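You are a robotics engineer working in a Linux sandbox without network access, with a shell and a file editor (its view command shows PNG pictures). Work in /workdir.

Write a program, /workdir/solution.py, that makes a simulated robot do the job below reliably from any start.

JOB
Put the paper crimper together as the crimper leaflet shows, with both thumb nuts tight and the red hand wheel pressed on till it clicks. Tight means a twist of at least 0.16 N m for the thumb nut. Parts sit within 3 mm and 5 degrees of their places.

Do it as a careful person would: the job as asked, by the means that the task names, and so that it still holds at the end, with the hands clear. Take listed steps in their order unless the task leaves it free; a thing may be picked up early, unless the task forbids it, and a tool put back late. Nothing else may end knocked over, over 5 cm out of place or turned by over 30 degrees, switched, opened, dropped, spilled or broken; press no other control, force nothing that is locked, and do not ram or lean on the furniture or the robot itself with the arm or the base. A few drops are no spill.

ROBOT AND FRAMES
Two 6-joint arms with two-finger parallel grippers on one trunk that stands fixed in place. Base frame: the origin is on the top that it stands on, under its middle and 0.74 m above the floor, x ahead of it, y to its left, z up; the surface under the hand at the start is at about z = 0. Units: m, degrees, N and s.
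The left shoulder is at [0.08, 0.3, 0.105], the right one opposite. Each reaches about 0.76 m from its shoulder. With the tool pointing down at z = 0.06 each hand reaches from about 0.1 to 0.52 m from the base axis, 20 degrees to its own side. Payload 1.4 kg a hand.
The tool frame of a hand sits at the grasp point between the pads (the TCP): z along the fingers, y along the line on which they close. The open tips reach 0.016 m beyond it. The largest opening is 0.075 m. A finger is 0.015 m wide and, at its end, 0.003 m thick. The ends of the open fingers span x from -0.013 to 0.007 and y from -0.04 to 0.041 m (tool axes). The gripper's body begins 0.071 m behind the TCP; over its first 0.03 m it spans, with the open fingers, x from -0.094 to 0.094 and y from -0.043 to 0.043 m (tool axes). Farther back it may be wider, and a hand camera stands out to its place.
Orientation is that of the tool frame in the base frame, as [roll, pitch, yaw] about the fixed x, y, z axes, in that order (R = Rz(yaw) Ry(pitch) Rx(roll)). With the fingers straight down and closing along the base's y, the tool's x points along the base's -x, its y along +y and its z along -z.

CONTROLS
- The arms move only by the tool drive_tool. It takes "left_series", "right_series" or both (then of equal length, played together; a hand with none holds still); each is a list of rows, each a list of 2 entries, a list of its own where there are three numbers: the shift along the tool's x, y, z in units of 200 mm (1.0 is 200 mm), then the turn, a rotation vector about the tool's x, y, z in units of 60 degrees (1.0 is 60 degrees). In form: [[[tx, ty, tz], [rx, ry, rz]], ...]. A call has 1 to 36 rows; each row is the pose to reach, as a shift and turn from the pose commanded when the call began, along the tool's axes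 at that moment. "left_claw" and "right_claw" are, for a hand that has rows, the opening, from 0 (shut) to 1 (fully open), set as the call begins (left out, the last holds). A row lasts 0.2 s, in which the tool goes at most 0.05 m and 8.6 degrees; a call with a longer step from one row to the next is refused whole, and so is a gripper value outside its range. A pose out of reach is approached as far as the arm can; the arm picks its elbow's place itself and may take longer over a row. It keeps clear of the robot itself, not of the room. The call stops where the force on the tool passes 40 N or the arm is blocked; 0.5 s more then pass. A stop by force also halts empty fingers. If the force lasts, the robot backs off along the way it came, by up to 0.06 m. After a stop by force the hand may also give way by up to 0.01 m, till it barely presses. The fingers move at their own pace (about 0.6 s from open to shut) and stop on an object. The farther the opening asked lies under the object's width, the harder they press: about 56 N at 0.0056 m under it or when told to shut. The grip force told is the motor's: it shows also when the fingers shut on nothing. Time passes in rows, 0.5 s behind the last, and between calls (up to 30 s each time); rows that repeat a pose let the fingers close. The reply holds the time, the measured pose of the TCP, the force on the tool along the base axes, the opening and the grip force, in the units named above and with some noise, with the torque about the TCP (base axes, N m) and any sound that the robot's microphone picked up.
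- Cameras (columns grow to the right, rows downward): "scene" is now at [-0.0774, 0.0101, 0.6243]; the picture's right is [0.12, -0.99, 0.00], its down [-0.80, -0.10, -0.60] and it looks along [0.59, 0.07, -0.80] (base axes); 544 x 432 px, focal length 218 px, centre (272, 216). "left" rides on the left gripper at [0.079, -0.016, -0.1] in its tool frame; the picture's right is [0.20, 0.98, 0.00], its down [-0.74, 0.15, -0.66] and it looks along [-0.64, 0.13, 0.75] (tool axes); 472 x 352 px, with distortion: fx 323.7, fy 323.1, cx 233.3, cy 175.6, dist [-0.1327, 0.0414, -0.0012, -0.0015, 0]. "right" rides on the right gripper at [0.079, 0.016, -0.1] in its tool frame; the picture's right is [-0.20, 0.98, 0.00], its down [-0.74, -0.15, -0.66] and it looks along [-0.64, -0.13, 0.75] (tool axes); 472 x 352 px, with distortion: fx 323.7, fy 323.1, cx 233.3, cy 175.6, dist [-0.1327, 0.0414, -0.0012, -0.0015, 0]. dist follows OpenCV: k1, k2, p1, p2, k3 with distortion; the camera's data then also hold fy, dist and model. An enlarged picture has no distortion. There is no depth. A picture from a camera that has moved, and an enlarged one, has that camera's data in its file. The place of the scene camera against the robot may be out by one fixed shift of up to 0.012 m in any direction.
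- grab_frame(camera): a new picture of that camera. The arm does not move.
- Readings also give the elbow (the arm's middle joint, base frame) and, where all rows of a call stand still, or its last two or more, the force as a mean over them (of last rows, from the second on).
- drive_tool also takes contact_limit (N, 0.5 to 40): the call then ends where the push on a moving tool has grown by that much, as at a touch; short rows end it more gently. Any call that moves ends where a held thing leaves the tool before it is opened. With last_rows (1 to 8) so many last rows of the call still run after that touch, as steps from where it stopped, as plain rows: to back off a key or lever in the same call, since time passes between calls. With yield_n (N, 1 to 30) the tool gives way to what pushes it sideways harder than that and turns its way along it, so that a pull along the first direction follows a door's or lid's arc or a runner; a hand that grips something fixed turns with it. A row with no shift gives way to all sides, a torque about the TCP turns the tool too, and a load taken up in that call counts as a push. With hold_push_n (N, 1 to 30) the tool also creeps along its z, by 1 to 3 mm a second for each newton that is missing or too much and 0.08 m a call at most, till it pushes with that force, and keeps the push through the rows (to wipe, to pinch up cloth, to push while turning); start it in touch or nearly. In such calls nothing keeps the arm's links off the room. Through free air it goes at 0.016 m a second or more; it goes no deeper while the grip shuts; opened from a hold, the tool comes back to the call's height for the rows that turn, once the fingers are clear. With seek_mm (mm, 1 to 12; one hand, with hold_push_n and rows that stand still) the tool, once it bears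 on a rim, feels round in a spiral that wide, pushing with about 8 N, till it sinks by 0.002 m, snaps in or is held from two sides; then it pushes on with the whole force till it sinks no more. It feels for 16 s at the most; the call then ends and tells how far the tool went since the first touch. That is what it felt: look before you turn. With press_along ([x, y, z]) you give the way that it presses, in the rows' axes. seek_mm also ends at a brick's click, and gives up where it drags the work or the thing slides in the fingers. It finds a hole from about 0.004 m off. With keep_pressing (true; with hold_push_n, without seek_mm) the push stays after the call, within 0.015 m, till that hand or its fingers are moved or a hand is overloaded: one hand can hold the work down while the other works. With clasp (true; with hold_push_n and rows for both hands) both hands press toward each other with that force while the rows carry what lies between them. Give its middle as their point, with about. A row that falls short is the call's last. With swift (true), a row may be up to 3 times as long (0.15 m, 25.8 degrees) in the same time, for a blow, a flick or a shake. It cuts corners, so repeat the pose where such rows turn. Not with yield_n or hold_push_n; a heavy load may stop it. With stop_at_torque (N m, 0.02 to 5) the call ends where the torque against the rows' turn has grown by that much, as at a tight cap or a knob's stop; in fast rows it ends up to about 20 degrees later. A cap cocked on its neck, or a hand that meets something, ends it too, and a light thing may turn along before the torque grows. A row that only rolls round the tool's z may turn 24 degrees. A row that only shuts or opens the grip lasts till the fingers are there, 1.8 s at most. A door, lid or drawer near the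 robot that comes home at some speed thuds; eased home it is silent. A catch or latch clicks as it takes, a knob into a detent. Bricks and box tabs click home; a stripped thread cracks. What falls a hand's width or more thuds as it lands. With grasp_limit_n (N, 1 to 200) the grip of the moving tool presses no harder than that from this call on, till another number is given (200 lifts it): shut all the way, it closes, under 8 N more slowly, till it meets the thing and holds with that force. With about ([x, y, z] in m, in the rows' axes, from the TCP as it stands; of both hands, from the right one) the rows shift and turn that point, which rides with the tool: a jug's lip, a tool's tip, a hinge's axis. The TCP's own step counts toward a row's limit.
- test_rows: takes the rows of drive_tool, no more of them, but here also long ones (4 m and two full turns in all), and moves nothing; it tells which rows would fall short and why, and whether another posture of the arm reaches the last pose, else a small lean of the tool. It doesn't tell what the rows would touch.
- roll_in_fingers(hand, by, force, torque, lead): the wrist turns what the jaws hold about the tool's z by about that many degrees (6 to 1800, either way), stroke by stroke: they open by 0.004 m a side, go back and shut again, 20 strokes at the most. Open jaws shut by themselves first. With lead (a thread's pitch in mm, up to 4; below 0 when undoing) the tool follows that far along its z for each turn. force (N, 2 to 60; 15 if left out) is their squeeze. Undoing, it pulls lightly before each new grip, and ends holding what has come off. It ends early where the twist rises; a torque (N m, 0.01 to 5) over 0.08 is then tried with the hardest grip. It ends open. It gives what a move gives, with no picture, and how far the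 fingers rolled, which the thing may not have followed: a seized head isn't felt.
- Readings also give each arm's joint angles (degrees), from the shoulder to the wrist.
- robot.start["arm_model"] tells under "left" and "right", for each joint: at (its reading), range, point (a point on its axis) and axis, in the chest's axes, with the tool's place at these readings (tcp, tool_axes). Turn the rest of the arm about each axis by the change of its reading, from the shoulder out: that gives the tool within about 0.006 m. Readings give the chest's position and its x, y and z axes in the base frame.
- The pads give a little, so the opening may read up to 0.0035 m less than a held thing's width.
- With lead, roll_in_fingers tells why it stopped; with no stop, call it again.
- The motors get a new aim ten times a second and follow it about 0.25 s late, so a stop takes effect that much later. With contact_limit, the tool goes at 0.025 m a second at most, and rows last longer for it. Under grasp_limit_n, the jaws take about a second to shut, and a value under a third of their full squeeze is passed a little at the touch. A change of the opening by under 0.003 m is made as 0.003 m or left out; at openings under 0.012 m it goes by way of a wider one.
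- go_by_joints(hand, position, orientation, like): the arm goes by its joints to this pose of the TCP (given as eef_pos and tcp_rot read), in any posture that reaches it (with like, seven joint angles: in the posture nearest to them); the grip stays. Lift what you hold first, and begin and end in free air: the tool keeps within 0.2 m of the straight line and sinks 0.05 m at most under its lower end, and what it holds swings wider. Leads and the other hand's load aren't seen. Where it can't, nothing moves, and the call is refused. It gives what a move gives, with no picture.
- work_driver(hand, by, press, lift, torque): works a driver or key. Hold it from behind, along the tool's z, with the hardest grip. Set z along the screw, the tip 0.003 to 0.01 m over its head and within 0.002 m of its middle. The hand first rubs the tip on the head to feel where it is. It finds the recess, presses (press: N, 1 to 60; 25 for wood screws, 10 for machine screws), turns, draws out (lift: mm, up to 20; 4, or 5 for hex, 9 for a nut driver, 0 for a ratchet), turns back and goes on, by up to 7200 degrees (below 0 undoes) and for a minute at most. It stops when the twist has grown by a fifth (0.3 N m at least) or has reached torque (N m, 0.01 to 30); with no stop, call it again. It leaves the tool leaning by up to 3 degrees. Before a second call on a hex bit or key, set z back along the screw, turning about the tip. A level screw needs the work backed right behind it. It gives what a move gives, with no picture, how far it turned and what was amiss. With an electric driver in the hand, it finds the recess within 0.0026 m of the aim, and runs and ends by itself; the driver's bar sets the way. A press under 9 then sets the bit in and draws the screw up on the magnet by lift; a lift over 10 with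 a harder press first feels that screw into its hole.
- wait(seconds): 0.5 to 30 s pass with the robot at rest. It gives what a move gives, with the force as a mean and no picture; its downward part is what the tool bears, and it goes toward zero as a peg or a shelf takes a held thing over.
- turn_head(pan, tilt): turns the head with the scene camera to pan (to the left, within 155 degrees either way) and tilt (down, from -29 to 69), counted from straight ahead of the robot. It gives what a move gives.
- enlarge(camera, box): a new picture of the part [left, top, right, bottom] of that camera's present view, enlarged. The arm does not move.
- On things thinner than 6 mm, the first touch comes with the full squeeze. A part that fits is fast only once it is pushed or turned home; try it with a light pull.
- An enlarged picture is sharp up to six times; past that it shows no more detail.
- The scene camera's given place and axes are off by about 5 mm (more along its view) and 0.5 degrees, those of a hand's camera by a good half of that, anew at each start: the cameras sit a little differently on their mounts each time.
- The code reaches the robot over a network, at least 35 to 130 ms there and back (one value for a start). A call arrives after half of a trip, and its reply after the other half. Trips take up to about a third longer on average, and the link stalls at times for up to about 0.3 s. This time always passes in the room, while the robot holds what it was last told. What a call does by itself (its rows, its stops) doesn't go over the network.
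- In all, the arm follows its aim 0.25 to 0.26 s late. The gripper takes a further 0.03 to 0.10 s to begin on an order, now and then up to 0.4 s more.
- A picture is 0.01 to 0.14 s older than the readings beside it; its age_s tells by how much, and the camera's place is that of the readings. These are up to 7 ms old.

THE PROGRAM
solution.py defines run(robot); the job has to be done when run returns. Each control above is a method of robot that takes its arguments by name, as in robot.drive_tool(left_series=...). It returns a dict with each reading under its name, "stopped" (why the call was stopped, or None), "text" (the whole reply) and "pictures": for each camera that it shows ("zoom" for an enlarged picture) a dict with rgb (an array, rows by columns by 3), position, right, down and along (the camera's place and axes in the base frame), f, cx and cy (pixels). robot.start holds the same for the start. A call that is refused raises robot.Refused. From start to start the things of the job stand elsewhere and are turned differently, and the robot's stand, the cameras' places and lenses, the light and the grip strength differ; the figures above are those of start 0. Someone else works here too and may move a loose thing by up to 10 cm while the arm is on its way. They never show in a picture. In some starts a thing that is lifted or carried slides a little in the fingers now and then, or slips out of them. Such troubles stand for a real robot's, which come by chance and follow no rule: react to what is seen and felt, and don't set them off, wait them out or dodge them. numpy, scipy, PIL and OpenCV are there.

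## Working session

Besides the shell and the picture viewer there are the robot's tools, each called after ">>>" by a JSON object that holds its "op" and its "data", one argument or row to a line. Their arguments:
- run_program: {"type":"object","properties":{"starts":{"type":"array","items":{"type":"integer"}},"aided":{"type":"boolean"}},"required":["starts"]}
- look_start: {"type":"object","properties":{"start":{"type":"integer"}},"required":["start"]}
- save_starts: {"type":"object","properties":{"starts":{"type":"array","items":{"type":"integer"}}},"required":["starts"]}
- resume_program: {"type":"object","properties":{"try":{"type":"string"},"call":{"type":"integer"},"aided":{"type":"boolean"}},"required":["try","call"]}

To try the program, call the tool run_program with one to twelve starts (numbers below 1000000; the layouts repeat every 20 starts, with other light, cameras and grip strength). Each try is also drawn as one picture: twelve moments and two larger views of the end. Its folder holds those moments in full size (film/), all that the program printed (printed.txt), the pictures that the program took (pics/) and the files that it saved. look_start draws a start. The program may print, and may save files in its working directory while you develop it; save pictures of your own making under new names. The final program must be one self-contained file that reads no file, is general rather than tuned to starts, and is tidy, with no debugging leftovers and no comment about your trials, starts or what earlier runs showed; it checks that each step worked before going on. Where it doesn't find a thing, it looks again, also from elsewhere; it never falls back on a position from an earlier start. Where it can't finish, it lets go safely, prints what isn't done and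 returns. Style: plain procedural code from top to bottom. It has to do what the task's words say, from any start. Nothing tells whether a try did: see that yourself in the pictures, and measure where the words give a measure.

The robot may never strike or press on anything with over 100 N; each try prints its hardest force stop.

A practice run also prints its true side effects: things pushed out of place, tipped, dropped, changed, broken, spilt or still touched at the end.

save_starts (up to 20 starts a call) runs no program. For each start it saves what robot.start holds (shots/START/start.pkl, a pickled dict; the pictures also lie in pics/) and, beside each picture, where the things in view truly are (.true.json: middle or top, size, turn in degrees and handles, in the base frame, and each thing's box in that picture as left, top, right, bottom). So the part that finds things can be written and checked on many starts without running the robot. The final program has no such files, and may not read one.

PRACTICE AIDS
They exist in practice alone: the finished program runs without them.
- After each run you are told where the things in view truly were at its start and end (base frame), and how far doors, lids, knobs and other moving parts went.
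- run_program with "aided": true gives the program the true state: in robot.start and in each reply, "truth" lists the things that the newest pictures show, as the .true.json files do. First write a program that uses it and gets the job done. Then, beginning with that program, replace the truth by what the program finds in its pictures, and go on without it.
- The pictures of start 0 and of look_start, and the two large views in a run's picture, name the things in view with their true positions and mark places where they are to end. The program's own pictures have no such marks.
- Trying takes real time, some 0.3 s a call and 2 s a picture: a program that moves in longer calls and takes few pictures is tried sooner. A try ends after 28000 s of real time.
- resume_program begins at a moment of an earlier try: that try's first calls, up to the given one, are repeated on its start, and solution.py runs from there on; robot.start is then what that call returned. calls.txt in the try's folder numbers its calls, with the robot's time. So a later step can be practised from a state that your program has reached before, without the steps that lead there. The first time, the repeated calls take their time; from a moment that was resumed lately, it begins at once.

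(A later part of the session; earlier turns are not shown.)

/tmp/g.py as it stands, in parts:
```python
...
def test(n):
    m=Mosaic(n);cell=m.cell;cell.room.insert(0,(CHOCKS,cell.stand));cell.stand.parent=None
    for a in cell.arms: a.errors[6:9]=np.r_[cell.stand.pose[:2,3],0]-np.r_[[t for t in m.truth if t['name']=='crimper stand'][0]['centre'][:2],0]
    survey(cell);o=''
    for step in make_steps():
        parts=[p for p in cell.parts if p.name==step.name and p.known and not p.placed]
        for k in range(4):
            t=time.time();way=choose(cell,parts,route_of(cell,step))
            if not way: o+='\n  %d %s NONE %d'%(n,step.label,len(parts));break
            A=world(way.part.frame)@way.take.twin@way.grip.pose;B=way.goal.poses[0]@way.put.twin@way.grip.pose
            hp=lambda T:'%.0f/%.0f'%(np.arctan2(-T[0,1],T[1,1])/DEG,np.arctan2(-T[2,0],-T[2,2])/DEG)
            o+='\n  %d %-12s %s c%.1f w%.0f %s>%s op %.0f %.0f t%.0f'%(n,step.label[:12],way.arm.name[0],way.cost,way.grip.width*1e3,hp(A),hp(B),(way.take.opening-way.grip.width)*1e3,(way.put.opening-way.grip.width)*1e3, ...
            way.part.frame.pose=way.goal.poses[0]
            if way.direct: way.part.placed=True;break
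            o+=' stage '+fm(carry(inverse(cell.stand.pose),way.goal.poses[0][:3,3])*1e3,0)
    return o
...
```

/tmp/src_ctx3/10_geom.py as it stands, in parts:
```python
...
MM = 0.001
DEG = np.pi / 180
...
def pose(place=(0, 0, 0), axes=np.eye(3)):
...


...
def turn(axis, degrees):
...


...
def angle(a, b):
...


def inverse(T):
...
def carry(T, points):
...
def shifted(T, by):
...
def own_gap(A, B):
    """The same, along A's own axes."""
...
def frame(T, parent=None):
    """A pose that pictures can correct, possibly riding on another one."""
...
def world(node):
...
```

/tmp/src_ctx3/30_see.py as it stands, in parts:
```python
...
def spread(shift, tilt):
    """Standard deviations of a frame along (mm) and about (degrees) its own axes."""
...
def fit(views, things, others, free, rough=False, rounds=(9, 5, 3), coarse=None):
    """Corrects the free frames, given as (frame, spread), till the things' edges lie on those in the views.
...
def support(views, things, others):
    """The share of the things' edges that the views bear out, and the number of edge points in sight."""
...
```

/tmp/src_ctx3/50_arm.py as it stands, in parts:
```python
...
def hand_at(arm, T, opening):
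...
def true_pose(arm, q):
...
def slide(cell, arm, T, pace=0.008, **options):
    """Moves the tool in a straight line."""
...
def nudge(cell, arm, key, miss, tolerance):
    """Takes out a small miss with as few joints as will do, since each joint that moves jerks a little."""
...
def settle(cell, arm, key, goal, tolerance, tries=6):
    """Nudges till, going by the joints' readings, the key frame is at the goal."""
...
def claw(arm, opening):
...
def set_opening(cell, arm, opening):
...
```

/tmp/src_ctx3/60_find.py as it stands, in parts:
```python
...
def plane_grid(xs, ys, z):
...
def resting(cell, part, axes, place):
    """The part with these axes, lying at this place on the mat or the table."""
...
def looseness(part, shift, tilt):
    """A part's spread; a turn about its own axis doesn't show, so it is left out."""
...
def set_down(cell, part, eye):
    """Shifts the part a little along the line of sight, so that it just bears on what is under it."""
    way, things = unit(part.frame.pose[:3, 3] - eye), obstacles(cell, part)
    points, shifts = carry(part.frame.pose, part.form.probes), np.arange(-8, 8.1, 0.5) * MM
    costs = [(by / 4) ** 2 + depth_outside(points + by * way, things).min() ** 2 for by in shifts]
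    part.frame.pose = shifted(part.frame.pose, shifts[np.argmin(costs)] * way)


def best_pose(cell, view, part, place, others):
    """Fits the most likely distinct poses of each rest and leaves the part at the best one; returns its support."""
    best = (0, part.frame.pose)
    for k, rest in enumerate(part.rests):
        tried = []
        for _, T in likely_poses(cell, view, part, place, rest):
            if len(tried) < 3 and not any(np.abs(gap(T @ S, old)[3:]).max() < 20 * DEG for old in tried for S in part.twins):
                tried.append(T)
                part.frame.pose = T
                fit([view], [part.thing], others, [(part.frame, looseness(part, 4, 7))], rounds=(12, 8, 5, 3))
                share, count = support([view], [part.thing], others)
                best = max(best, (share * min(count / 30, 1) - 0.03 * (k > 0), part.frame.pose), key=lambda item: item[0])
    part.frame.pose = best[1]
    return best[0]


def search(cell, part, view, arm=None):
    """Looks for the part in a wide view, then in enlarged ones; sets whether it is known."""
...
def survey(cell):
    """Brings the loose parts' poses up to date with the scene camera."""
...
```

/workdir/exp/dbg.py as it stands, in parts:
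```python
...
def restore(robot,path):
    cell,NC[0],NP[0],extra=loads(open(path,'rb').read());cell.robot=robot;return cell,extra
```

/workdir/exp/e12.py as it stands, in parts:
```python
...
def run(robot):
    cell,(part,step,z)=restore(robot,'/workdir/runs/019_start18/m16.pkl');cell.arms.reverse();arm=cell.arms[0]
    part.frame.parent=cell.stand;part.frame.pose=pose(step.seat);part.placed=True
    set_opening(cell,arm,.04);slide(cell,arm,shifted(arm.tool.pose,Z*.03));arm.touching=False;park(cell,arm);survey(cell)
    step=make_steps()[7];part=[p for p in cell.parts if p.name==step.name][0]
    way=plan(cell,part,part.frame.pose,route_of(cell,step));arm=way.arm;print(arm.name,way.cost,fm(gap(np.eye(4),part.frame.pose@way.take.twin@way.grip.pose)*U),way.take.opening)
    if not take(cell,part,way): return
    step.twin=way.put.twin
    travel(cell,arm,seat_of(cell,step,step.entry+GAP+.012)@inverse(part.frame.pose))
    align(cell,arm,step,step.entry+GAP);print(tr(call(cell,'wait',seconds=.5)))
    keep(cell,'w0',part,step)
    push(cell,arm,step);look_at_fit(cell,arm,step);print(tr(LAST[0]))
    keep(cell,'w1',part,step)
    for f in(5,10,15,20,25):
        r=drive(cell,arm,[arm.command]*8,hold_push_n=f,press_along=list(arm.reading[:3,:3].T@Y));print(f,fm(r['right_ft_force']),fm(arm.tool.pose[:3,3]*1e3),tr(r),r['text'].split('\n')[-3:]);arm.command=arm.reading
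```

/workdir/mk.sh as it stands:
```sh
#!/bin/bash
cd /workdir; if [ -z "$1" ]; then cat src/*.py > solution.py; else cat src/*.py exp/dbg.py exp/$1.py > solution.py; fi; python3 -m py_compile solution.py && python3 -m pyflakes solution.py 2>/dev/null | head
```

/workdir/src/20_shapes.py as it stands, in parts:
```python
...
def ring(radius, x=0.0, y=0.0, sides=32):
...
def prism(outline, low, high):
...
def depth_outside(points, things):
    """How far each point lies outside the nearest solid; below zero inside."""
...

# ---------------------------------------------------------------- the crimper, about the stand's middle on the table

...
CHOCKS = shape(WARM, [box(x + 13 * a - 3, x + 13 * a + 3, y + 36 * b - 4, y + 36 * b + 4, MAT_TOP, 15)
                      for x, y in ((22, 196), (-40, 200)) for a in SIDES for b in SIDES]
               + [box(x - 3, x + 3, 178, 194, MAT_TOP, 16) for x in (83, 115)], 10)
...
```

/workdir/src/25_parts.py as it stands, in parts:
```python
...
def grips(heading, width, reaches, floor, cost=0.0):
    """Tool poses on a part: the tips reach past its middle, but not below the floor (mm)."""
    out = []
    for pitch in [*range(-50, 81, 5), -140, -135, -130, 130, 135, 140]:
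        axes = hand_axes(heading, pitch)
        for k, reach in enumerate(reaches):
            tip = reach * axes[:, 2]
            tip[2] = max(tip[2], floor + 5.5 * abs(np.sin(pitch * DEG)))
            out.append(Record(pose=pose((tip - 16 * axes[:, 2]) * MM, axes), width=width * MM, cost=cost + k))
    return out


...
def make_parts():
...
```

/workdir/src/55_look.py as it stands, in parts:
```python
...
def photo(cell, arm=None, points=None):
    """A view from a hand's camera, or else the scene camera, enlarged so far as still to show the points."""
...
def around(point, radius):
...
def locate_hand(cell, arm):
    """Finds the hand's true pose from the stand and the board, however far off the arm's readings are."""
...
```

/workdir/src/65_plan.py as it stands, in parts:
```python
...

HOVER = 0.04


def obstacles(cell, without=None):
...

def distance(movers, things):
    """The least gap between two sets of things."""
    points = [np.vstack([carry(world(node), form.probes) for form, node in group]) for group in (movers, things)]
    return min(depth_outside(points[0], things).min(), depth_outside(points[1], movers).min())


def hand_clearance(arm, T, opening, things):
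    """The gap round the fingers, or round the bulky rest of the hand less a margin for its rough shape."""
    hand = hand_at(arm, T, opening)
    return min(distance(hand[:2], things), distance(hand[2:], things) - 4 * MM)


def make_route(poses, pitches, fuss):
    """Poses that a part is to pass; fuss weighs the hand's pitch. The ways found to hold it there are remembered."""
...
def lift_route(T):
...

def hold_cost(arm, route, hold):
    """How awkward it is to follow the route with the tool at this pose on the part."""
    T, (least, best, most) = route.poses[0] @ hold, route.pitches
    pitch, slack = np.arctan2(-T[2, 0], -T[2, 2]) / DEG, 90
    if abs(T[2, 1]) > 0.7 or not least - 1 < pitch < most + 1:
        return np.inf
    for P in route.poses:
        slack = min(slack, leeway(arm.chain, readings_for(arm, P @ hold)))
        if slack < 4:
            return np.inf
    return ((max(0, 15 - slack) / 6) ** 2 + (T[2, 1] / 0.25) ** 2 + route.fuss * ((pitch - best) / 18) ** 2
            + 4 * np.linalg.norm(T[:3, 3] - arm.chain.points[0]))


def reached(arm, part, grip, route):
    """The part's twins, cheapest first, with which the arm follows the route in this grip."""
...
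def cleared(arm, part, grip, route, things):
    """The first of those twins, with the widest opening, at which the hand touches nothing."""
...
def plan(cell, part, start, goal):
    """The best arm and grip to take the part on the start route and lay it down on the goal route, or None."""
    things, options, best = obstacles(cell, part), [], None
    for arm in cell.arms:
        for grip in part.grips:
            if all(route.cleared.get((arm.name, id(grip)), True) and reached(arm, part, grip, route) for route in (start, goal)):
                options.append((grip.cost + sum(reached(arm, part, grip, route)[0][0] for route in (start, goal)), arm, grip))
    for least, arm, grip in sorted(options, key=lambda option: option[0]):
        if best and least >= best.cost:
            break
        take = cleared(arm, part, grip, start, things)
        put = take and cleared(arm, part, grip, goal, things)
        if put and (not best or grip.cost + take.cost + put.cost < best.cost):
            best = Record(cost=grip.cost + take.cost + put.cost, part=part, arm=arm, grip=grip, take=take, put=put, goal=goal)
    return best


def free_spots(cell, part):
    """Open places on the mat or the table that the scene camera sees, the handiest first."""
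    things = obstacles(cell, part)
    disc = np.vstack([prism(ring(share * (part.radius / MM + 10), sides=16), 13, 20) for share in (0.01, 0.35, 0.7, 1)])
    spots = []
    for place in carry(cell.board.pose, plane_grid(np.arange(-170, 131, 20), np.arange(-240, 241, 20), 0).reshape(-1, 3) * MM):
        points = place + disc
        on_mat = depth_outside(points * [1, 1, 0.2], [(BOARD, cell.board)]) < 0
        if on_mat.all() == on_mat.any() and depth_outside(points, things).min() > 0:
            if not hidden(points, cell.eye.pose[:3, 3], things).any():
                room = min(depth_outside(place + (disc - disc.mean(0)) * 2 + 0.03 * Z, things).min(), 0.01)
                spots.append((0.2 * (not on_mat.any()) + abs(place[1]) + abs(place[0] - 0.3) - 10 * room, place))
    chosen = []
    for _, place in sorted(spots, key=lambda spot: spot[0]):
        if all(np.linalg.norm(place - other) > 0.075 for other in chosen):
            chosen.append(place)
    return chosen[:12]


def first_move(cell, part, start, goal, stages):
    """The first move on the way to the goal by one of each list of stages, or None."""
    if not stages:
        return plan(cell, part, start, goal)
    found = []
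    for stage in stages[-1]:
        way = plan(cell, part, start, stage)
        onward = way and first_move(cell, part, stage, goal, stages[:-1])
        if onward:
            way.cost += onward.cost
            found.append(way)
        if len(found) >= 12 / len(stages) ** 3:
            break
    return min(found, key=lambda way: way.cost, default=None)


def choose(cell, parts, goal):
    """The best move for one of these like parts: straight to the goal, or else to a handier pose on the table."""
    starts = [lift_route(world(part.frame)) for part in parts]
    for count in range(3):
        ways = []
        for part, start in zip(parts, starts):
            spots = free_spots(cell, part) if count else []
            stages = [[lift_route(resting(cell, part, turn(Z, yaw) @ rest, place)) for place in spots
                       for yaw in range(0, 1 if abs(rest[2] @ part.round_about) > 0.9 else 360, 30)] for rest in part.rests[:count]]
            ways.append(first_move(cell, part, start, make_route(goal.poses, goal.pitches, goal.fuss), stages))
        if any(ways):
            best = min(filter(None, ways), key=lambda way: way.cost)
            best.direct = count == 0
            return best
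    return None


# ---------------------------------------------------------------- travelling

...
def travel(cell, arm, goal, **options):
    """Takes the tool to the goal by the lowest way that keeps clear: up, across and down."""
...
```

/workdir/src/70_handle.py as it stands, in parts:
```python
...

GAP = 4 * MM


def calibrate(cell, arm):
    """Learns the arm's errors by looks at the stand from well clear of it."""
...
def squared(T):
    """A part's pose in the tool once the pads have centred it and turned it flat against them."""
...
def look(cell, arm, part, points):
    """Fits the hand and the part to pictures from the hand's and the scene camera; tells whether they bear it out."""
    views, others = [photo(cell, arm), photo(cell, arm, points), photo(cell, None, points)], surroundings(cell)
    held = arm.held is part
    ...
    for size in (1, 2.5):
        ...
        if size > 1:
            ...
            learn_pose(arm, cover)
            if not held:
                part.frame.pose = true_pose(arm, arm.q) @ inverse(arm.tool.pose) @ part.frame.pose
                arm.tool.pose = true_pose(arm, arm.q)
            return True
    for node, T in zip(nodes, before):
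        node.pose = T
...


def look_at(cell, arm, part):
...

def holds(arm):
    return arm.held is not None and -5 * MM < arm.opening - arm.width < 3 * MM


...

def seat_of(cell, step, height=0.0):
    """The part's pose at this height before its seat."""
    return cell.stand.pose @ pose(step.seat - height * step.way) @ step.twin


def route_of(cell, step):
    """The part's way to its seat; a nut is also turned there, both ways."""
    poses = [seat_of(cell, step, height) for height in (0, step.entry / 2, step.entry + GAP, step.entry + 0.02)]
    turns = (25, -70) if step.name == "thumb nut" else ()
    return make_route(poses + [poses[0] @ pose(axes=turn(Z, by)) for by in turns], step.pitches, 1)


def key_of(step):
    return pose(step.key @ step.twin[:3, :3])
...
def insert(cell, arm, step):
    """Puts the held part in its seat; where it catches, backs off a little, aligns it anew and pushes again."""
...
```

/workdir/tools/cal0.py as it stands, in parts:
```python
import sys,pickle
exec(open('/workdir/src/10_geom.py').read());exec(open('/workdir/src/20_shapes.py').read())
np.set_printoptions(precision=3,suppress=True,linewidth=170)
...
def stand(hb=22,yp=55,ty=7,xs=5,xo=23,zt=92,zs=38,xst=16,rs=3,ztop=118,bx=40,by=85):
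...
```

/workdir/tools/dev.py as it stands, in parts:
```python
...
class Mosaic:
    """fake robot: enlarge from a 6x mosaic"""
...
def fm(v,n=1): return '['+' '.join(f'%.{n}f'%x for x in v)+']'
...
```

```bash
cd /workdir && python3 - <<'E'
def sub(f,a,b,n=1):
    s=open(f).read();assert a in s,(f,a);open(f,'w').write(s.replace(a,b,n))
f='src/65_plan.py'
sub(f,'''    things, options, best = obstacles(cell, part), [], None
''','''    things, options, best = obstacles(cell, part), [], None
    routes = sorted([start, goal], key=lambda route: np.ptp(route.pitches))
''')
sub(f,'''reached(arm, part, grip, route) for route in (start, goal)):
                options.append((grip.cost + sum(reached(arm, part, grip, route)[0][0] for route in (start, goal)), arm, grip))''','''reached(arm, part, grip, route) for route in routes):
                options.append((grip.cost + sum(reached(arm, part, grip, route)[0][0] for route in routes), arm, grip))''')
sub(f,'''part=part, arm=arm, grip=grip, take=take, put=put, goal=goal)''','''part=part, arm=arm, grip=grip, take=take, put=put,
                          start=start.poses[0], goal=goal.poses[0])''')
sub(f,'''def first_move(''','''def stages_of(cell, part, count):
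    """Routes to lay the part down by: upright or so little tilted that it rights itself, and then on its side."""
    spots = free_spots(cell, part) if count else []
    upright = [np.eye(3)] + [turn(X, 11)] * (len(part.rests) > 1)
    return [[lift_route(resting(cell, part, turn(Z, yaw) @ rest, place)) for place in spots for rest in rests
             for yaw in range(0, 1 if abs(rest[2] @ part.round_about) > 0.99 else 360, 30)]
            for rests in (upright, part.rests[1:2])[:count]]


def first_move(''')
s=open(f).read();i=s.index('def choose(');j=s.index('# ---------------------------------------------------------------- travelling')
s=s[:i]+'''def choose(cell, step, parts):
    """The best move for one of these like parts: straight to the seat, or else to a handier pose on the table."""
    starts = [lift_route(world(part.frame)) for part in parts]
    for count in range(3):
        ways = [first_move(cell, part, start, route_of(cell, step), stages_of(cell, part, count))
                for part, start in zip(parts, starts)]
        if any(ways):
            best = min(filter(None, ways), key=lambda way: way.cost)
            best.direct = count == 0
            return best
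    return None


'''+s[j:]
s=s.replace('''def hold_cost(''','''def seat_of(cell, step, height=0.0):
    """The part's pose at this height before its seat."""
    return cell.stand.pose @ pose(step.seat - height * step.way) @ step.twin


def route_of(cell, step):
    """The part's way to its seat; a nut is also turned there, both ways."""
    poses = [seat_of(cell, step, height) for height in (0, step.entry / 2, step.entry + GAP, step.entry + 0.02)]
    turns = (25, -70) if step.name == "thumb nut" else ()
    return make_route(poses + [poses[0] @ pose(axes=turn(Z, by)) for by in turns], step.pitches, 1)


def hold_cost(''').replace('HOVER = 0.04\n','HOVER, GAP = 40 * MM, 4 * MM\n')
open(f,'w').write(s)
f='src/70_handle.py'
s=open(f).read()
s=s.replace('GAP = 4 * MM\n\n\n','')
s=s[:s.index('def holds(arm)')]
s=s.replace('''            if not held:
                part.frame.pose = true_pose(arm, arm.q) @ inverse(arm.tool.pose) @ part.frame.pose
                arm.tool.pose = true_pose(arm, arm.q)
''','''            if not held:
                part.frame.pose = true_pose(arm, arm.q) @ inverse(arm.tool.pose) @ part.frame.pose
            arm.tool.pose = true_pose(arm, arm.q)
''')
s+='''def sight(cell, arm, part):
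    """Looks at a lying part from close by; where it isn't as supposed, searches the hand's view for it."""
    if not look_at(cell, arm, part):
        locate_hand(cell, arm)
        search(cell, part, photo(cell, arm), arm)
        part.known = part.known and look_at(cell, arm, part)
    return part.known


def holds(arm):
    return arm.held is not None and -5 * MM < arm.opening - arm.width < 3 * MM


def close_on(cell, way):
    """Shuts the fingers; the part then rides on the tool."""
    arm, part = way.arm, way.part
    set_opening(cell, arm, 0)
    arm.held, arm.width, arm.touching = part, way.grip.width, True
    part.frame.pose, part.frame.parent = squared(inverse(arm.tool.pose) @ part.frame.pose @ way.take.twin), arm.tool


def let_go(cell, arm, opening):
    if arm.held:
        arm.held.frame.pose, arm.held.frame.parent, arm.held = world(arm.held.frame), None, None
    set_opening(cell, arm, opening)


def withdraw(cell, arm, by):
    slide(cell, arm, shifted(arm.tool.pose, by))
    arm.touching = False


def take(cell, way):
    """Comes down on the part, looking at each stage, grips and lifts it; tells whether the hand holds it."""
    arm, part, hold = way.arm, way.part, way.take.twin @ way.grip.pose
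    if not travel(cell, arm, shifted(way.start @ hold, HOVER * Z), **claw(arm, way.take.opening)):
        return False
    for rise in (0.35 * HOVER, 0, None):
        if not sight(cell, arm, part) or (np.abs(own_gap(way.start, part.frame.pose)) > looseness(part, 9, 9) + 9 * np.r_[0, 0, 0, part.round_about]).any():
            return False
        if rise is not None and slide(cell, arm, shifted(part.frame.pose @ hold, rise * Z))["stopped"]:
            return False
    settle(cell, arm, np.eye(4), part.frame.pose @ hold, spread((1.5, 1.5, 1.2), 2.5), 3)
    close_on(cell, way)
    if not holds(arm):
        let_go(cell, arm, way.take.opening)
        part.known = False
    withdraw(cell, arm, HOVER * Z)
    return holds(arm)


def lay_down(cell, arm, T, opening):
    """Sets the held part down softly at this pose; tells whether it stayed in the hand till then."""
    part = arm.held
    if not travel(cell, arm, shifted(T, HOVER * Z) @ inverse(part.frame.pose)):
        return False
    for rise in (12 * MM, 4 * MM, -2.5 * MM):
        if arm.opening < 3 * MM:
            return False
        look_at(cell, arm, part)
        arm.touching = rise < 0
        slide(cell, arm, shifted(T, rise * Z) @ inverse(part.frame.pose), 0.004)
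    let_go(cell, arm, opening)
    withdraw(cell, arm, HOVER * Z)
    sight(cell, arm, part)
    return True


def put_back(cell, way):
    """Frees the hand: the part goes back to where it lay on the table, or else to a free spot."""
    arm, part = way.arm, way.part
    things = obstacles(cell, part)
    for route in [lift_route(way.start)] * int(way.start[2, 3] < 0.04) + stages_of(cell, part, 1)[0]:
        put = cleared(arm, part, way.grip, route, things)
        if put and (lay_down(cell, arm, route.poses[0] @ put.twin, put.opening) or arm.opening < 3 * MM):
            return


# ---------------------------------------------------------------- fitting a part

def key_of(step):
    return pose(step.key @ step.twin[:3, :3])


def miss_of(cell, step, part, height=0.0):
    return own_gap(world(part.frame) @ key_of(step), seat_of(cell, step, height) @ key_of(step))


def height_of(cell, step, part):
    return (seat_of(cell, step) - world(part.frame))[:3, 3] @ cell.stand.pose[:3, :3] @ step.way


def is_seated(cell, step, part):
    """Whether the part, as last seen, is well within 3 mm and 5 degrees of its seat."""
    misses = [own_gap(seat_of(cell, step) @ S, world(part.frame)) for S in part.twins]
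    return any(np.linalg.norm(miss[:3]) < 2.6 * MM and np.linalg.norm(miss[3:] * (1 - part.round_about)) < 4 * DEG for miss in misses)


def look_at_fit(cell, arm, step):
    mouth = (seat_of(cell, step, step.entry) @ key_of(step))[:3, 3]
    return look(cell, arm, arm.held, np.vstack([carry(world(arm.held.frame), arm.held.form.corners), around(mouth, 0.025)]))


def align(cell, arm, step, height):
    """Looks and nudges till the held part is in line with its seat, at this height before it."""
    part, arm.touching = arm.held, height < step.entry
    for _ in range(3 if arm.touching else 8):
        if not (holds(arm) and look_at_fit(cell, arm, step)):
            return False
        miss = miss_of(cell, step, part, height)
        if (np.abs(miss) < step.tolerance).all():
            break
        if np.linalg.norm(miss[:3]) > 6 * MM:
            slide(cell, arm, seat_of(cell, step, height + 1.5 * MM) @ inverse(part.frame.pose))
        settle(cell, arm, part.frame.pose @ key_of(step), seat_of(cell, step, height) @ key_of(step), 0.75 * step.tolerance,
               2 if arm.touching else 6)
    return True


def push(cell, arm, step):
    """Leads the aligned part toward its seat in short moves, and stops where it makes no headway."""
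    part, left, arm.touching = arm.held, np.inf, True
    first = np.r_[(GAP + 3 * MM) * step.way @ step.twin[:3, :3], 0, 0, 0]
    nudge(cell, arm, part.frame.pose @ key_of(step), first, step.tolerance * np.r_[1, 1, 1, 3, 3, 3])
    while holds(arm):
        before, left = left, height_of(cell, step, part)
        if before - left < 2 * MM or left < -0.5 * MM:
            break
        slide(cell, arm, seat_of(cell, step, max(left - 0.01, -2.5 * MM)) @ inverse(part.frame.pose), 0.004)
'''
open(f,'w').write(s)
E
sed -i 's/way=choose(cell,parts,route_of(cell,step))/way=choose(cell,step,parts)/; s/way.goal.poses\[0\]/way.goal/g; s/for step in make_steps():/for step in make_steps()[:4]:/' /tmp/g.py; export OMP_NUM_THREADS=1 OPENBLAS_NUM_THREADS=1 && time python3 /tmp/g.py 6 12 14 15 2>&1 | grep -v roll
```

```text
  6 left pressur l c3.1 w14 0/15>0/15 op 16 16 t1
  6 right pressu r c12.3 w46 -163/-30>-0/49 op 16 16 t9 stage [-150 100 21]
  6 right pressu r c3.6 w14 90/15>0/15 op 16 16 t0
  12 left pressur l c11.4 w46 -173/-25>-0/54 op 16 16 t11 stage [-130 120 21]
  12 left pressur l c2.9 w14 -90/15>-0/15 op 16 16 t1
  12 right pressu l c18.1 w46 -175/-10>60/-10 op 16 16 t13 stage [-10 160 17]
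  12 right pressu l c11.7 w46 60/-25>-0/54 op 16 16 t3 stage [-130 120 21]
  12 right pressu r c3.9 w14 90/15>-0/15 op 16 16 t0
  14 left pressur r c3.9 w14 -19/25>0/25 op 16 16 t1
  14 right pressu l c20.7 w46 165/-20>60/-20 op 16 16 t9 stage [-10 160 17]
  14 right pressu l c11.6 w46 60/-25>-0/54 op 16 16 t4 stage [-130 120 21]
  14 right pressu r c3.8 w14 90/15>0/15 op 16 16 t0
  15 left pressur r c3.8 w14 114/25>-0/25 op 16 16 t0
  15 right pressure block NONE 1
real	1m17.053s
user	2m29.799s
sys	0m0.662s
```

```bash
cd /workdir && cat > /tmp/h3.py <<'E'
import sys;sys.path.insert(0,'/workdir/tools')
from dev import *
m=Mosaic(15);cell=m.cell;cell.room.insert(0,(CHOCKS,cell.stand));cell.stand.parent=None
for a in cell.arms: a.errors[6:9]=np.r_[cell.stand.pose[:2,3],0]-np.r_[[t for t in m.truth if t['name']=='crimper stand'][0]['centre'][:2],0]
survey(cell)
hp=lambda T:'%.0f/%.0f'%(np.arctan2(-T[0,1],T[1,1])/DEG,np.arctan2(-T[2,0],-T[2,2])/DEG)
for part in cell.parts[4:6]:
    print(part.known,(inverse(cell.stand.pose)@part.frame.pose).round(3))
part=min(cell.parts[4:6],key=lambda p:p.frame.pose[2,3]);s=lift_route(part.frame.pose);things=obstacles(cell,part)
for arm in cell.arms:
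    for grip in part.grips:
        for c,S in reached(arm,part,grip,s):
            T=part.frame.pose@S@grip.pose;h=hand_at(arm,T,grip.width+.007)
            if grip.cost%2: print(arm.name[0],hp(T),'%.1f %.1f'%(distance(h[:2],things)*1e3,distance(h[2:],things)*1e3),end=' | ')
E
python3 /tmp/h3.py
```

```text
True [[ 0.52 -0.16 -0.84 -0.13]
 [-0.85 -0.1  -0.51 -0.12]
 [-0.01  0.98 -0.19  0.01]
 [ 0.    0.    0.    1.  ]]
True [[-0.41 -0.91 -0.   -0.04]
 [ 0.91 -0.41  0.   -0.22]
 [-0.   -0.    1.    0.03]
 [ 0.    0.    0.    1.  ]]
l 31/-39 -3.3 -29.9 | l 31/-34 -1.5 -29.8 | l 31/-29 -0.1 -16.8 | l -149/29 2.4 -6.2 | l -149/34 2.1 -5.4 | l -149/39 1.9 -5.7 | r 31/51 1.2 3.0 | r 31/56 1.2 -11.2 | r 31/-29 -0.1 -16.8 | 
```

```bash
cd /workdir && python3 - <<'E'
def sub(f,a,b,n=1):
    s=open(f).read();assert a in s,(f,a);open(f,'w').write(s.replace(a,b,n))
sub('src/25_parts.py','[*range(-50, 81, 5), -140, -135, -130, 130, 135, 140]','range(-140, 141, 5)')
f='src/65_plan.py'
sub(f,'''    disc = np.vstack([prism(ring(share * (part.radius / MM + 10), sides=16), 13, 20) for share in (0.01, 0.35, 0.7, 1)])
''','''    disc = plane_grid(*[np.arange(-90, 91, 4) * MM] * 2, 13 * MM).reshape(-1, 3)
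    disc = disc[np.linalg.norm(disc[:, :2], axis=1) < part.radius + 6 * MM]
''')
sub(f,'''    for stage in stages[-1]:
''','''    for rank, stage in enumerate(stages[-1]):
''')
sub(f,"way.cost += onward.cost","way.cost += onward.cost + 0.02 * rank")
f='src/60_find.py'
sub(f,'''                part.frame.pose = T
                fit([view], [part.thing], others, [(part.frame, looseness(part, 4, 7))], rounds=(12, 8, 5, 3))
                share, count = support([view], [part.thing], others)
                best = max(best, (share * min(count / 30, 1) - 0.03 * (k > 0), part.frame.pose), key=lambda item: item[0])
''','''                level = frame(pose(T[:3, 3]))
                flat = (level, spread(4, (0.2, 0.2, 0.01 if abs(rest[2] @ part.round_about) > 0.9 else 7)))
                part.frame.pose, part.frame.parent = pose(axes=T[:3, :3]), level
                for free, doubt in ((flat, 0), ((part.frame, looseness(part, 3, 7)), 0.06)):
                    fit([view], [part.thing], others, [free], rounds=(12, 8, 5, 3))
                    part.frame.pose, part.frame.parent = world(part.frame), None
                    share, count = support([view], [part.thing], others)
                    score = share * min(count / 30, 1) - 0.03 * (k > 0) - doubt
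                    best = max(best, (score, part.frame.pose), key=lambda item: item[0])
''')
E
cat > /tmp/f.py <<'E'
import sys;sys.path.insert(0,'/workdir/tools')
from dev import *
def test(n):
    m=Mosaic(n);cell=m.cell;cell.room.insert(0,(CHOCKS,cell.stand));cell.stand.parent=None;t=time.time()
    survey(cell);s=[t for t in m.truth if t['name']=='crimper stand'][0]['centre'];o='%d t%.0f'%(n,time.time()-t)
    for p in cell.parts:
        if not p.known: o+=' | %s MISSING'%p.name;continue
        W=inverse(cell.stand.pose)@p.frame.pose;c=carry(W,(p.form.corners.min(0)+p.form.corners.max(0))/2)
        t=min([t for t in m.truth if t['name']==p.name],key=lambda t:np.linalg.norm(np.array(t['centre'])-[s[0],s[1],0]-c))
        o+=' | %s %s t%.0f/%d'%(p.name[-3:],fm((c-np.array(t['centre'])+[s[0],s[1],0])*1e3,0),angle(W[:3,2],Z),t['tilt']) 
    return o+'\n'
if __name__=='__main__':
    from multiprocessing import Pool
    print(''.join(Pool(2).map(test,[1,4,6,10,12,13,14,15,16,18])))
E
export OMP_NUM_THREADS=1 OPENBLAS_NUM_THREADS=1; python3 /tmp/f.py;  time python3 /tmp/g.py 6 12 14 15 2>&1 | grep -v roll
```

```text
1 t21 | ler [0 -0 1] t0/90 | ler [-1 -0 1] t0/90 | ate [4 -2 -6] t0/0 | eel [-1 -0 1] t0/90 | ock [-1 0 0] t38/38 | ock [-0 -0 -1] t0/0 | nut [-0 0 -0] t0/0 | nut [-0 0 0] t0/0
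4 t20 | ler [0 -0 0] t0/90 | ler [-1 -0 1] t0/90 | ate [4 -2 -6] t0/0 | eel [-1 -1 1] t0/90 | ock [-1 1 0] t0/4 | ock [-0 0 -0] t0/0 | nut [-0 -0 -0] t0/0 | nut [-0 0 0] t0/0
6 t25 | ler [-0 -0 1] t0/90 | ler [-1 -0 -0] t0/90 | ate [4 -2 -6] t0/0 | eel [-1 -0 1] t0/90 | ock [-0 0 -0] t0/0 | ock [0 -0 -0] t90/90 | nut [-0 0 0] t0/0 | nut [-0 0 -0] t0/0
10 t18 | ler [0 0 0] t0/90 | ler [-1 0 0] t0/90 | ate [4 -3 -6] t0/0 | eel [-1 0 -1] t0/90 | ock [-1 0 1] t38/38 | ock [-0 1 1] t38/38 | nut [-0 0 0] t0/0 | nut [-0 0 -0] t0/0
12 t16 | ler [0 0 0] t0/90 | ler [-2 -1 3] t0/90 | ate [4 -2 -5] t0/0 | eel [-1 -0 1] t0/90 | ock [0 -0 0] t90/90 | ock [-1 1 0] t90/90 | nut [-0 0 0] t0/0 | nut [-64 -24 -0] t0/0
13 t17 | ler [-2 -0 1] t0/90 | ler [-1 -0 1] t0/90 | ate [4 -2 -6] t0/0 | eel [-1 -0 1] t0/90 | ock [-1 -0 0] t38/38 | ock [0 0 -1] t0/0 | nut [-0 0 0] t0/0 | nut [-0 0 0] t0/0
14 t17 | ler [-1 -0 0] t0/90 | ler [-1 -0 0] t0/90 | ate [4 -2 -6] t0/0 | eel [-2 -1 1] t0/90 | ock [0 -0 -1] t0/0 | ock [-1 0 -0] t90/90 | nut [-0 0 0] t0/0 | nut [-0 0 -0] t0/0
15 t16 | ler [0 -0 0] t0/90 | ler [-1 -0 1] t0/90 | ate [4 -2 -6] t0/0 | eel [-0 0 -1] t0/90 | ock [-0 0 -0] t90/90 | ock [1 -0 -2] t0/0 | nut [-0 0 -0] t0/0 | nut [-0 -0 0] t0/0
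16 t16 | ler [-1 0 -1] t0/90 | ler [-1 -0 1] t0/90 | ate [4 -2 -6] t0/0 | eel [-1 -0 1] t0/90 | ock [-0 0 -1] t0/0 | ock [-1 1 1] t38/38 | nut [-0 -0 -0] t0/0 | nut [-0 0 0] t0/0
18 t16 | ler [0 -0 0] t0/90 | ler [-1 -0 0] t0/90 | ate [4 -2 -6] t0/0 | eel [-1 -1 1] t0/90 | ock [0 -0 -0] t0/0 | ock [0 -0 -0] t0/0 | nut [-0 0 -0] t0/0 | nut [-0 0 0] t0/0


  6 left pressur l c3.0 w14 0/15>0/15 op 16 16 t0
  6 right pressu r c13.1 w46 -163/-30>-0/49 op 16 16 t4 stage [-130 100 21]
  6 right pressu r c3.7 w14 90/15>0/15 op 16 16 t0
  12 left pressur l c12.0 w46 -173/-25>-90/54 op 16 16 t6 stage [-10 200 31]
  12 left pressur l c3.1 w14 -0/15>-0/15 op 16 16 t0
  12 right pressu l c16.9 w46 5/5>-120/5 op 16 16 t10 stage [-10 200 17]
  12 right pressu l c12.4 w46 60/-25>-0/54 op 16 16 t3 stage [-130 120 21]
  12 right pressu r c3.9 w14 90/15>-0/15 op 16 16 t0
  14 left pressur r c3.8 w14 -19/25>0/25 op 16 16 t0
  14 right pressu r c12.5 w46 -15/40>180/-39 op 16 16 t5 stage [-130 -160 21]
  14 right pressu r c2.8 w14 90/15>0/15 op 16 16 t0
  15 left pressur r c4.9 w46 24/20>90/20 op 16 16 t0
  15 right pressu r c13.2 w46 30/45>180/-34 op 16 16 t4 stage [-50 120 31]
  15 right pressu r c4.0 w14 90/20>-0/20 op 16 16 t0
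real	0m58.549s
user	1m43.355s
sys	0m0.335s
```

```bash
cd /workdir && python3 - <<'E'
def sub(f,a,b,n=1):
    s=open(f).read();assert a in s,(f,a);open(f,'w').write(s.replace(a,b,n))
f='src/60_find.py'
sub(f,'''    points, shifts = carry(part.frame.pose, part.form.probes), np.arange(-8, 8.1, 0.5) * MM
    costs = [(by / 4) ** 2 + depth_outside(points + by * way, things).min() ** 2 for by in shifts]
    part.frame.pose = shifted(part.frame.pose, shifts[np.argmin(costs)] * way)
''','''    shifts = np.arange(-12, 8.1, 1) * MM
    costs = [(by / 5) ** 2 + distance([(part.form, frame(shifted(part.frame.pose, by * way)))], things) ** 2 for by in shifts]
    part.frame.pose = shifted(part.frame.pose, shifts[np.argmin(costs)] * way)
''')
f='src/65_plan.py'
s=open(f).read();i=s.index('def distance(');j=s.index('def hand_clearance');d=s[i:j];open(f,'w').write(s[:i]+s[j:])
sub('src/20_shapes.py','# ---------------------------------------------------------------- the crimper, about',d+'# ---------------------------------------------------------------- the crimper, about')
f='src/70_handle.py'
sub(f,'''        if not sight(cell, arm, part) or (np.abs(own_gap(way.start, part.frame.pose)) > looseness(part, 9, 9) + 9 * np.r_[0, 0, 0, part.round_about]).any():
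''','''        if not (sight(cell, arm, part) and is_near(part, way.start, 9, 8)):
''')
sub(f,'''def holds(arm):''','''def is_near(part, T, shift, tilt):
    """Whether the part lies within so many mm and degrees of the pose; a turn about its own axis doesn't count."""
    miss = own_gap(T, world(part.frame))
    return np.linalg.norm(miss[:3]) < shift * MM and np.linalg.norm(miss[3:] * (1 - part.round_about)) < tilt * DEG


def holds(arm):''')
sub(f,'''    misses = [own_gap(seat_of(cell, step) @ S, world(part.frame)) for S in part.twins]
    return any(np.linalg.norm(miss[:3]) < 2.6 * MM and np.linalg.norm(miss[3:] * (1 - part.round_about)) < 4 * DEG for miss in misses)
''','''    return any(is_near(part, seat_of(cell, step) @ S, 2.6, 4) for S in part.twins)
''')
sub('exp/dbg.py','cell.robot=robot;return cell,extra','''cell.robot=robot
    for p,n in zip(cell.parts,make_parts()): p.grips,p.rests=n.grips,n.rests
    return cell,extra''')
s=open('exp/e12.py').read()
s=s.replace("way=plan(cell,part,part.frame.pose,route_of(cell,step))","way=choose(cell,step,[part])").replace("take(cell,part,way)","take(cell,way)")
open('exp/e12.py','w').write(s)
E
python3 /tmp/f.py | cut -c1-120 | head -3; ./mk.sh e12
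```

```text
1 t16 | ler [0 0 0] t0/90 | ler [-1 -0 1] t0/90 | ate [-0 0 0] t0/0 | eel [-1 -0 1] t0/90 | ock [-1 0 1] t38/38 | ock [-
4 t17 | ler [0 -0 0] t0/90 | ler [-1 -0 1] t0/90 | ate [-0 -0 -0] t0/0 | eel [-1 -0 1] t0/90 | ock [-1 1 0] t0/4 | ock [
6 t17 | ler [0 0 0] t0/90 | ler [-1 -0 1] t0/90 | ate [-0 0 0] t0/0 | eel [-2 -1 1] t0/90 | ock [-0 -0 -1] t0/0 | ock [-
```

>>> {"op": "resume_program", "data": {
  "try": "019_start18",
  "call": 491,
  "aided": true
}}

```text
start 18: the program ran to its end; ended at 925 s after 109 calls; force stops 1, the hardest at 40 N; side effects: crimper board is still touched; pc knob is still touched; picture: runs/021_start18/film.png
truly, at the start (base frame, m): driving roller middle [0.265, 0.24, 0.024], turned 12.0 degrees; idler roller middle [0.327, 0.246, 0.024], turned -4.0 degrees; pressure block middle [0.269, -0.096, 0.024], turned -90.0 degrees; pressure block middle [0.269, -0.162, 0.024], turned -90.0 degrees; bridge plate middle [0.363, -0.136, 0.023], turned -90.0 degrees; thumb nut middle [0.442, -0.015, 0.017], turned 46.0 degrees; thumb nut middle [0.382, -0.013, 0.017], turned -51.0 degrees; hand wheel middle [0.404, 0.236, 0.03], turned -180.0 degrees; crimper stand middle [0.305, 0.05, 0.064], turned -90.0 degrees; crimper project board middle [0.337, 0.05, 0.014], turned -90.0 degrees; crimper leaflet middle [0.577, 0.05, 0.133], turned -90.0 degrees; red twine spool middle [0.677, -0.48, 0.04], turned 90.0 degrees; green twine spool middle [0.637, -0.56, 0.04], turned 90.0 degrees; purple scrapbook album middle [0.617, 0.625, 0.048], turned -95.0 degrees; grey scrapbook album middle [0.617, 0.625, 0.016], turned -87.0 degrees
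truly, at the end (base frame, m): driving roller middle [0.306, 0.052, 0.046], turned -180.0 degrees; idler roller middle [0.306, 0.061, 0.073], turned 0.0 degrees; pressure block middle [0.306, 0.117, 0.091], turned -90.0 degrees; pressure block middle [0.306, 0.006, 0.091], turned -90.0 degrees; bridge plate middle [0.306, 0.061, 0.107], turned -90.0 degrees; thumb nut middle [0.323, 0.116, 0.117], turned 58.0 degrees; thumb nut middle [0.382, -0.003, 0.017], turned -52.0 degrees; hand wheel middle [0.306, -0.023, 0.045], turned 143.0 degrees; crimper stand middle [0.306, 0.061, 0.064], turned -90.0 degrees; crimper project board middle [0.338, 0.061, 0.014], turned -90.0 degrees; crimper leaflet middle [0.577, 0.05, 0.133], turned -90.0 degrees; purple scrapbook album middle [0.617, 0.625, 0.048], turned -95.0 degrees; grey scrapbook album middle [0.617, 0.625, 0.016], turned -87.0 degrees
 [0.3 0.9 -0.6 2.6 -3.8 0.0] got [0.8 -0.1 -0.5 -0.2 0.0 -0.2] dq [-0.0 0.1 -0.1 -0.0 0.2 0.3]
   n [-0.4 1.0 -0.2 2.8 -3.9 0.2] got [-0.2 0.2 0.1 0.0 0.6 -0.4] dq [-0.0 0.0 0.0 -0.1 -0.0 0.8]
   n [-0.3 0.8 -0.2 2.8 -4.5 0.6] got [0.2 0.1 0.2 0.0 -0.0 -0.0] dq [-0.1 -0.0 -0.0 -0.0 0.0 0.0]
   n [-0.4 0.7 -0.4 2.7 -4.4 0.6] got [-0.1 -0.0 -0.1 -0.1 0.1 0.0] dq [-0.0 0.0 -0.1 0.2 -0.1 -0.2]
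 oller [306 41 46] -180 wheel [306 -42 48] 154 stand [305 50 64] -90
== kept w0 at call 589
   n [0.0 7.0 0.0 0.0 0.0 0.0] got [-0.3 4.7 -1.9 -1.1 -1.5 0.2] dq [1.6 -0.0 0.0 -0.8 2.1 0.1]
   s [0.1 10.1 0.5] short [0.5 5.6 1.4 1.5 -0.2 0.8] F [2 -3 4] w 37.8
   s [0.5 10.0 1.4] short [0.3 9.7 1.8 1.5 -0.4 0.8] F [0 -10 7] w 37.8
 L72 c595 hand  ok sup 0.98/51 0.68/55 0.71/83 0.79/270 dT [-0.1 -0.5 -0.3 -0.2 0.1 -0.2] dP [-0.3 -0.6 -0.4 0.8 0.0 -0.1] at [-0.5 -87.5 42.8 -0.9 0.4 -1.2]
 oller [305 41 46] -180 wheel [305 -34 45] 141 stand [305 50 64] -90
== kept w1 at call 595
5 [1.7 -7.6 5.2] [300.1 -45.6 42.2]  oller [305 41 46] -180 wheel [306 -34 45] 141 stand [305 50 64] -90 ['chest position: [-0.0, -0.0, 0.105]', 'chest axes: [[1.0, 0.0, 0.0], [0.0, 1.0, 0.0], [0.0, 0.0, 1.0]]', 'head pan, tilt: [7.7, 52.1]']
10 [-0.4 -13.4 5.0] [299.8 -45.0 41.9]  oller [305 41 46] -180 wheel [306 -34 45] 141 stand [305 50 64] -90 ['chest position: [-0.0, -0.0, 0.105]', 'chest axes: [[1.0, 0.0, 0.0001], [0.0, 1.0, 0.0], [-0.0001, 0.0, 1.0]]', 'head pan, tilt: [7.7, 52.1]']
15 [-0.5 -19.3 6.5] [299.6 -44.6 41.7]  oller [305 41 46] 179 wheel [306 -34 45] 141 stand [305 50 64] -90 ['chest position: [-0.0, -0.0, 0.105]', 'chest axes: [[1.0, 0.0, 0.0001], [0.0, 1.0, 0.0], [-0.0001, 0.0, 1.0]]', 'head pan, tilt: [7.7, 52.1]']
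20 [-3.9 -24.2 7.4] [299.6 -43.7 41.6]  oller [305 42 46] 179 wheel [306 -33 45] 141 stand [305 51 64] -90 ['chest position: [-0.0, -0.0, 0.105]', 'chest axes: [[1.0, 0.0, 0.0001], [0.0, 1.0, 0.0], [-0.0001, 0.0, 1.0]]', 'head pan, tilt: [7.7, 52.1]']
   ! 600 drive_tool stopped in row 8 (right hand): the force on the tool passed its limit at 40 N (the readings are from after the stop); the commanded pose is now the measured one []
25 [1.0 -1.1 0.4] [300.0 -34.9 42.3]  oller [306 52 46] -180 wheel [306 -23 45] 143 stand [306 61 64] -90 ['head pan, tilt: [7.7, 52.1]', 'stops so far: 1, the hardest at 40 N', 'stopped in row 8 (right hand): the force on the tool passed its limit at 40 N (the readings are from after the stop); the commanded pose is now the measured one']
```

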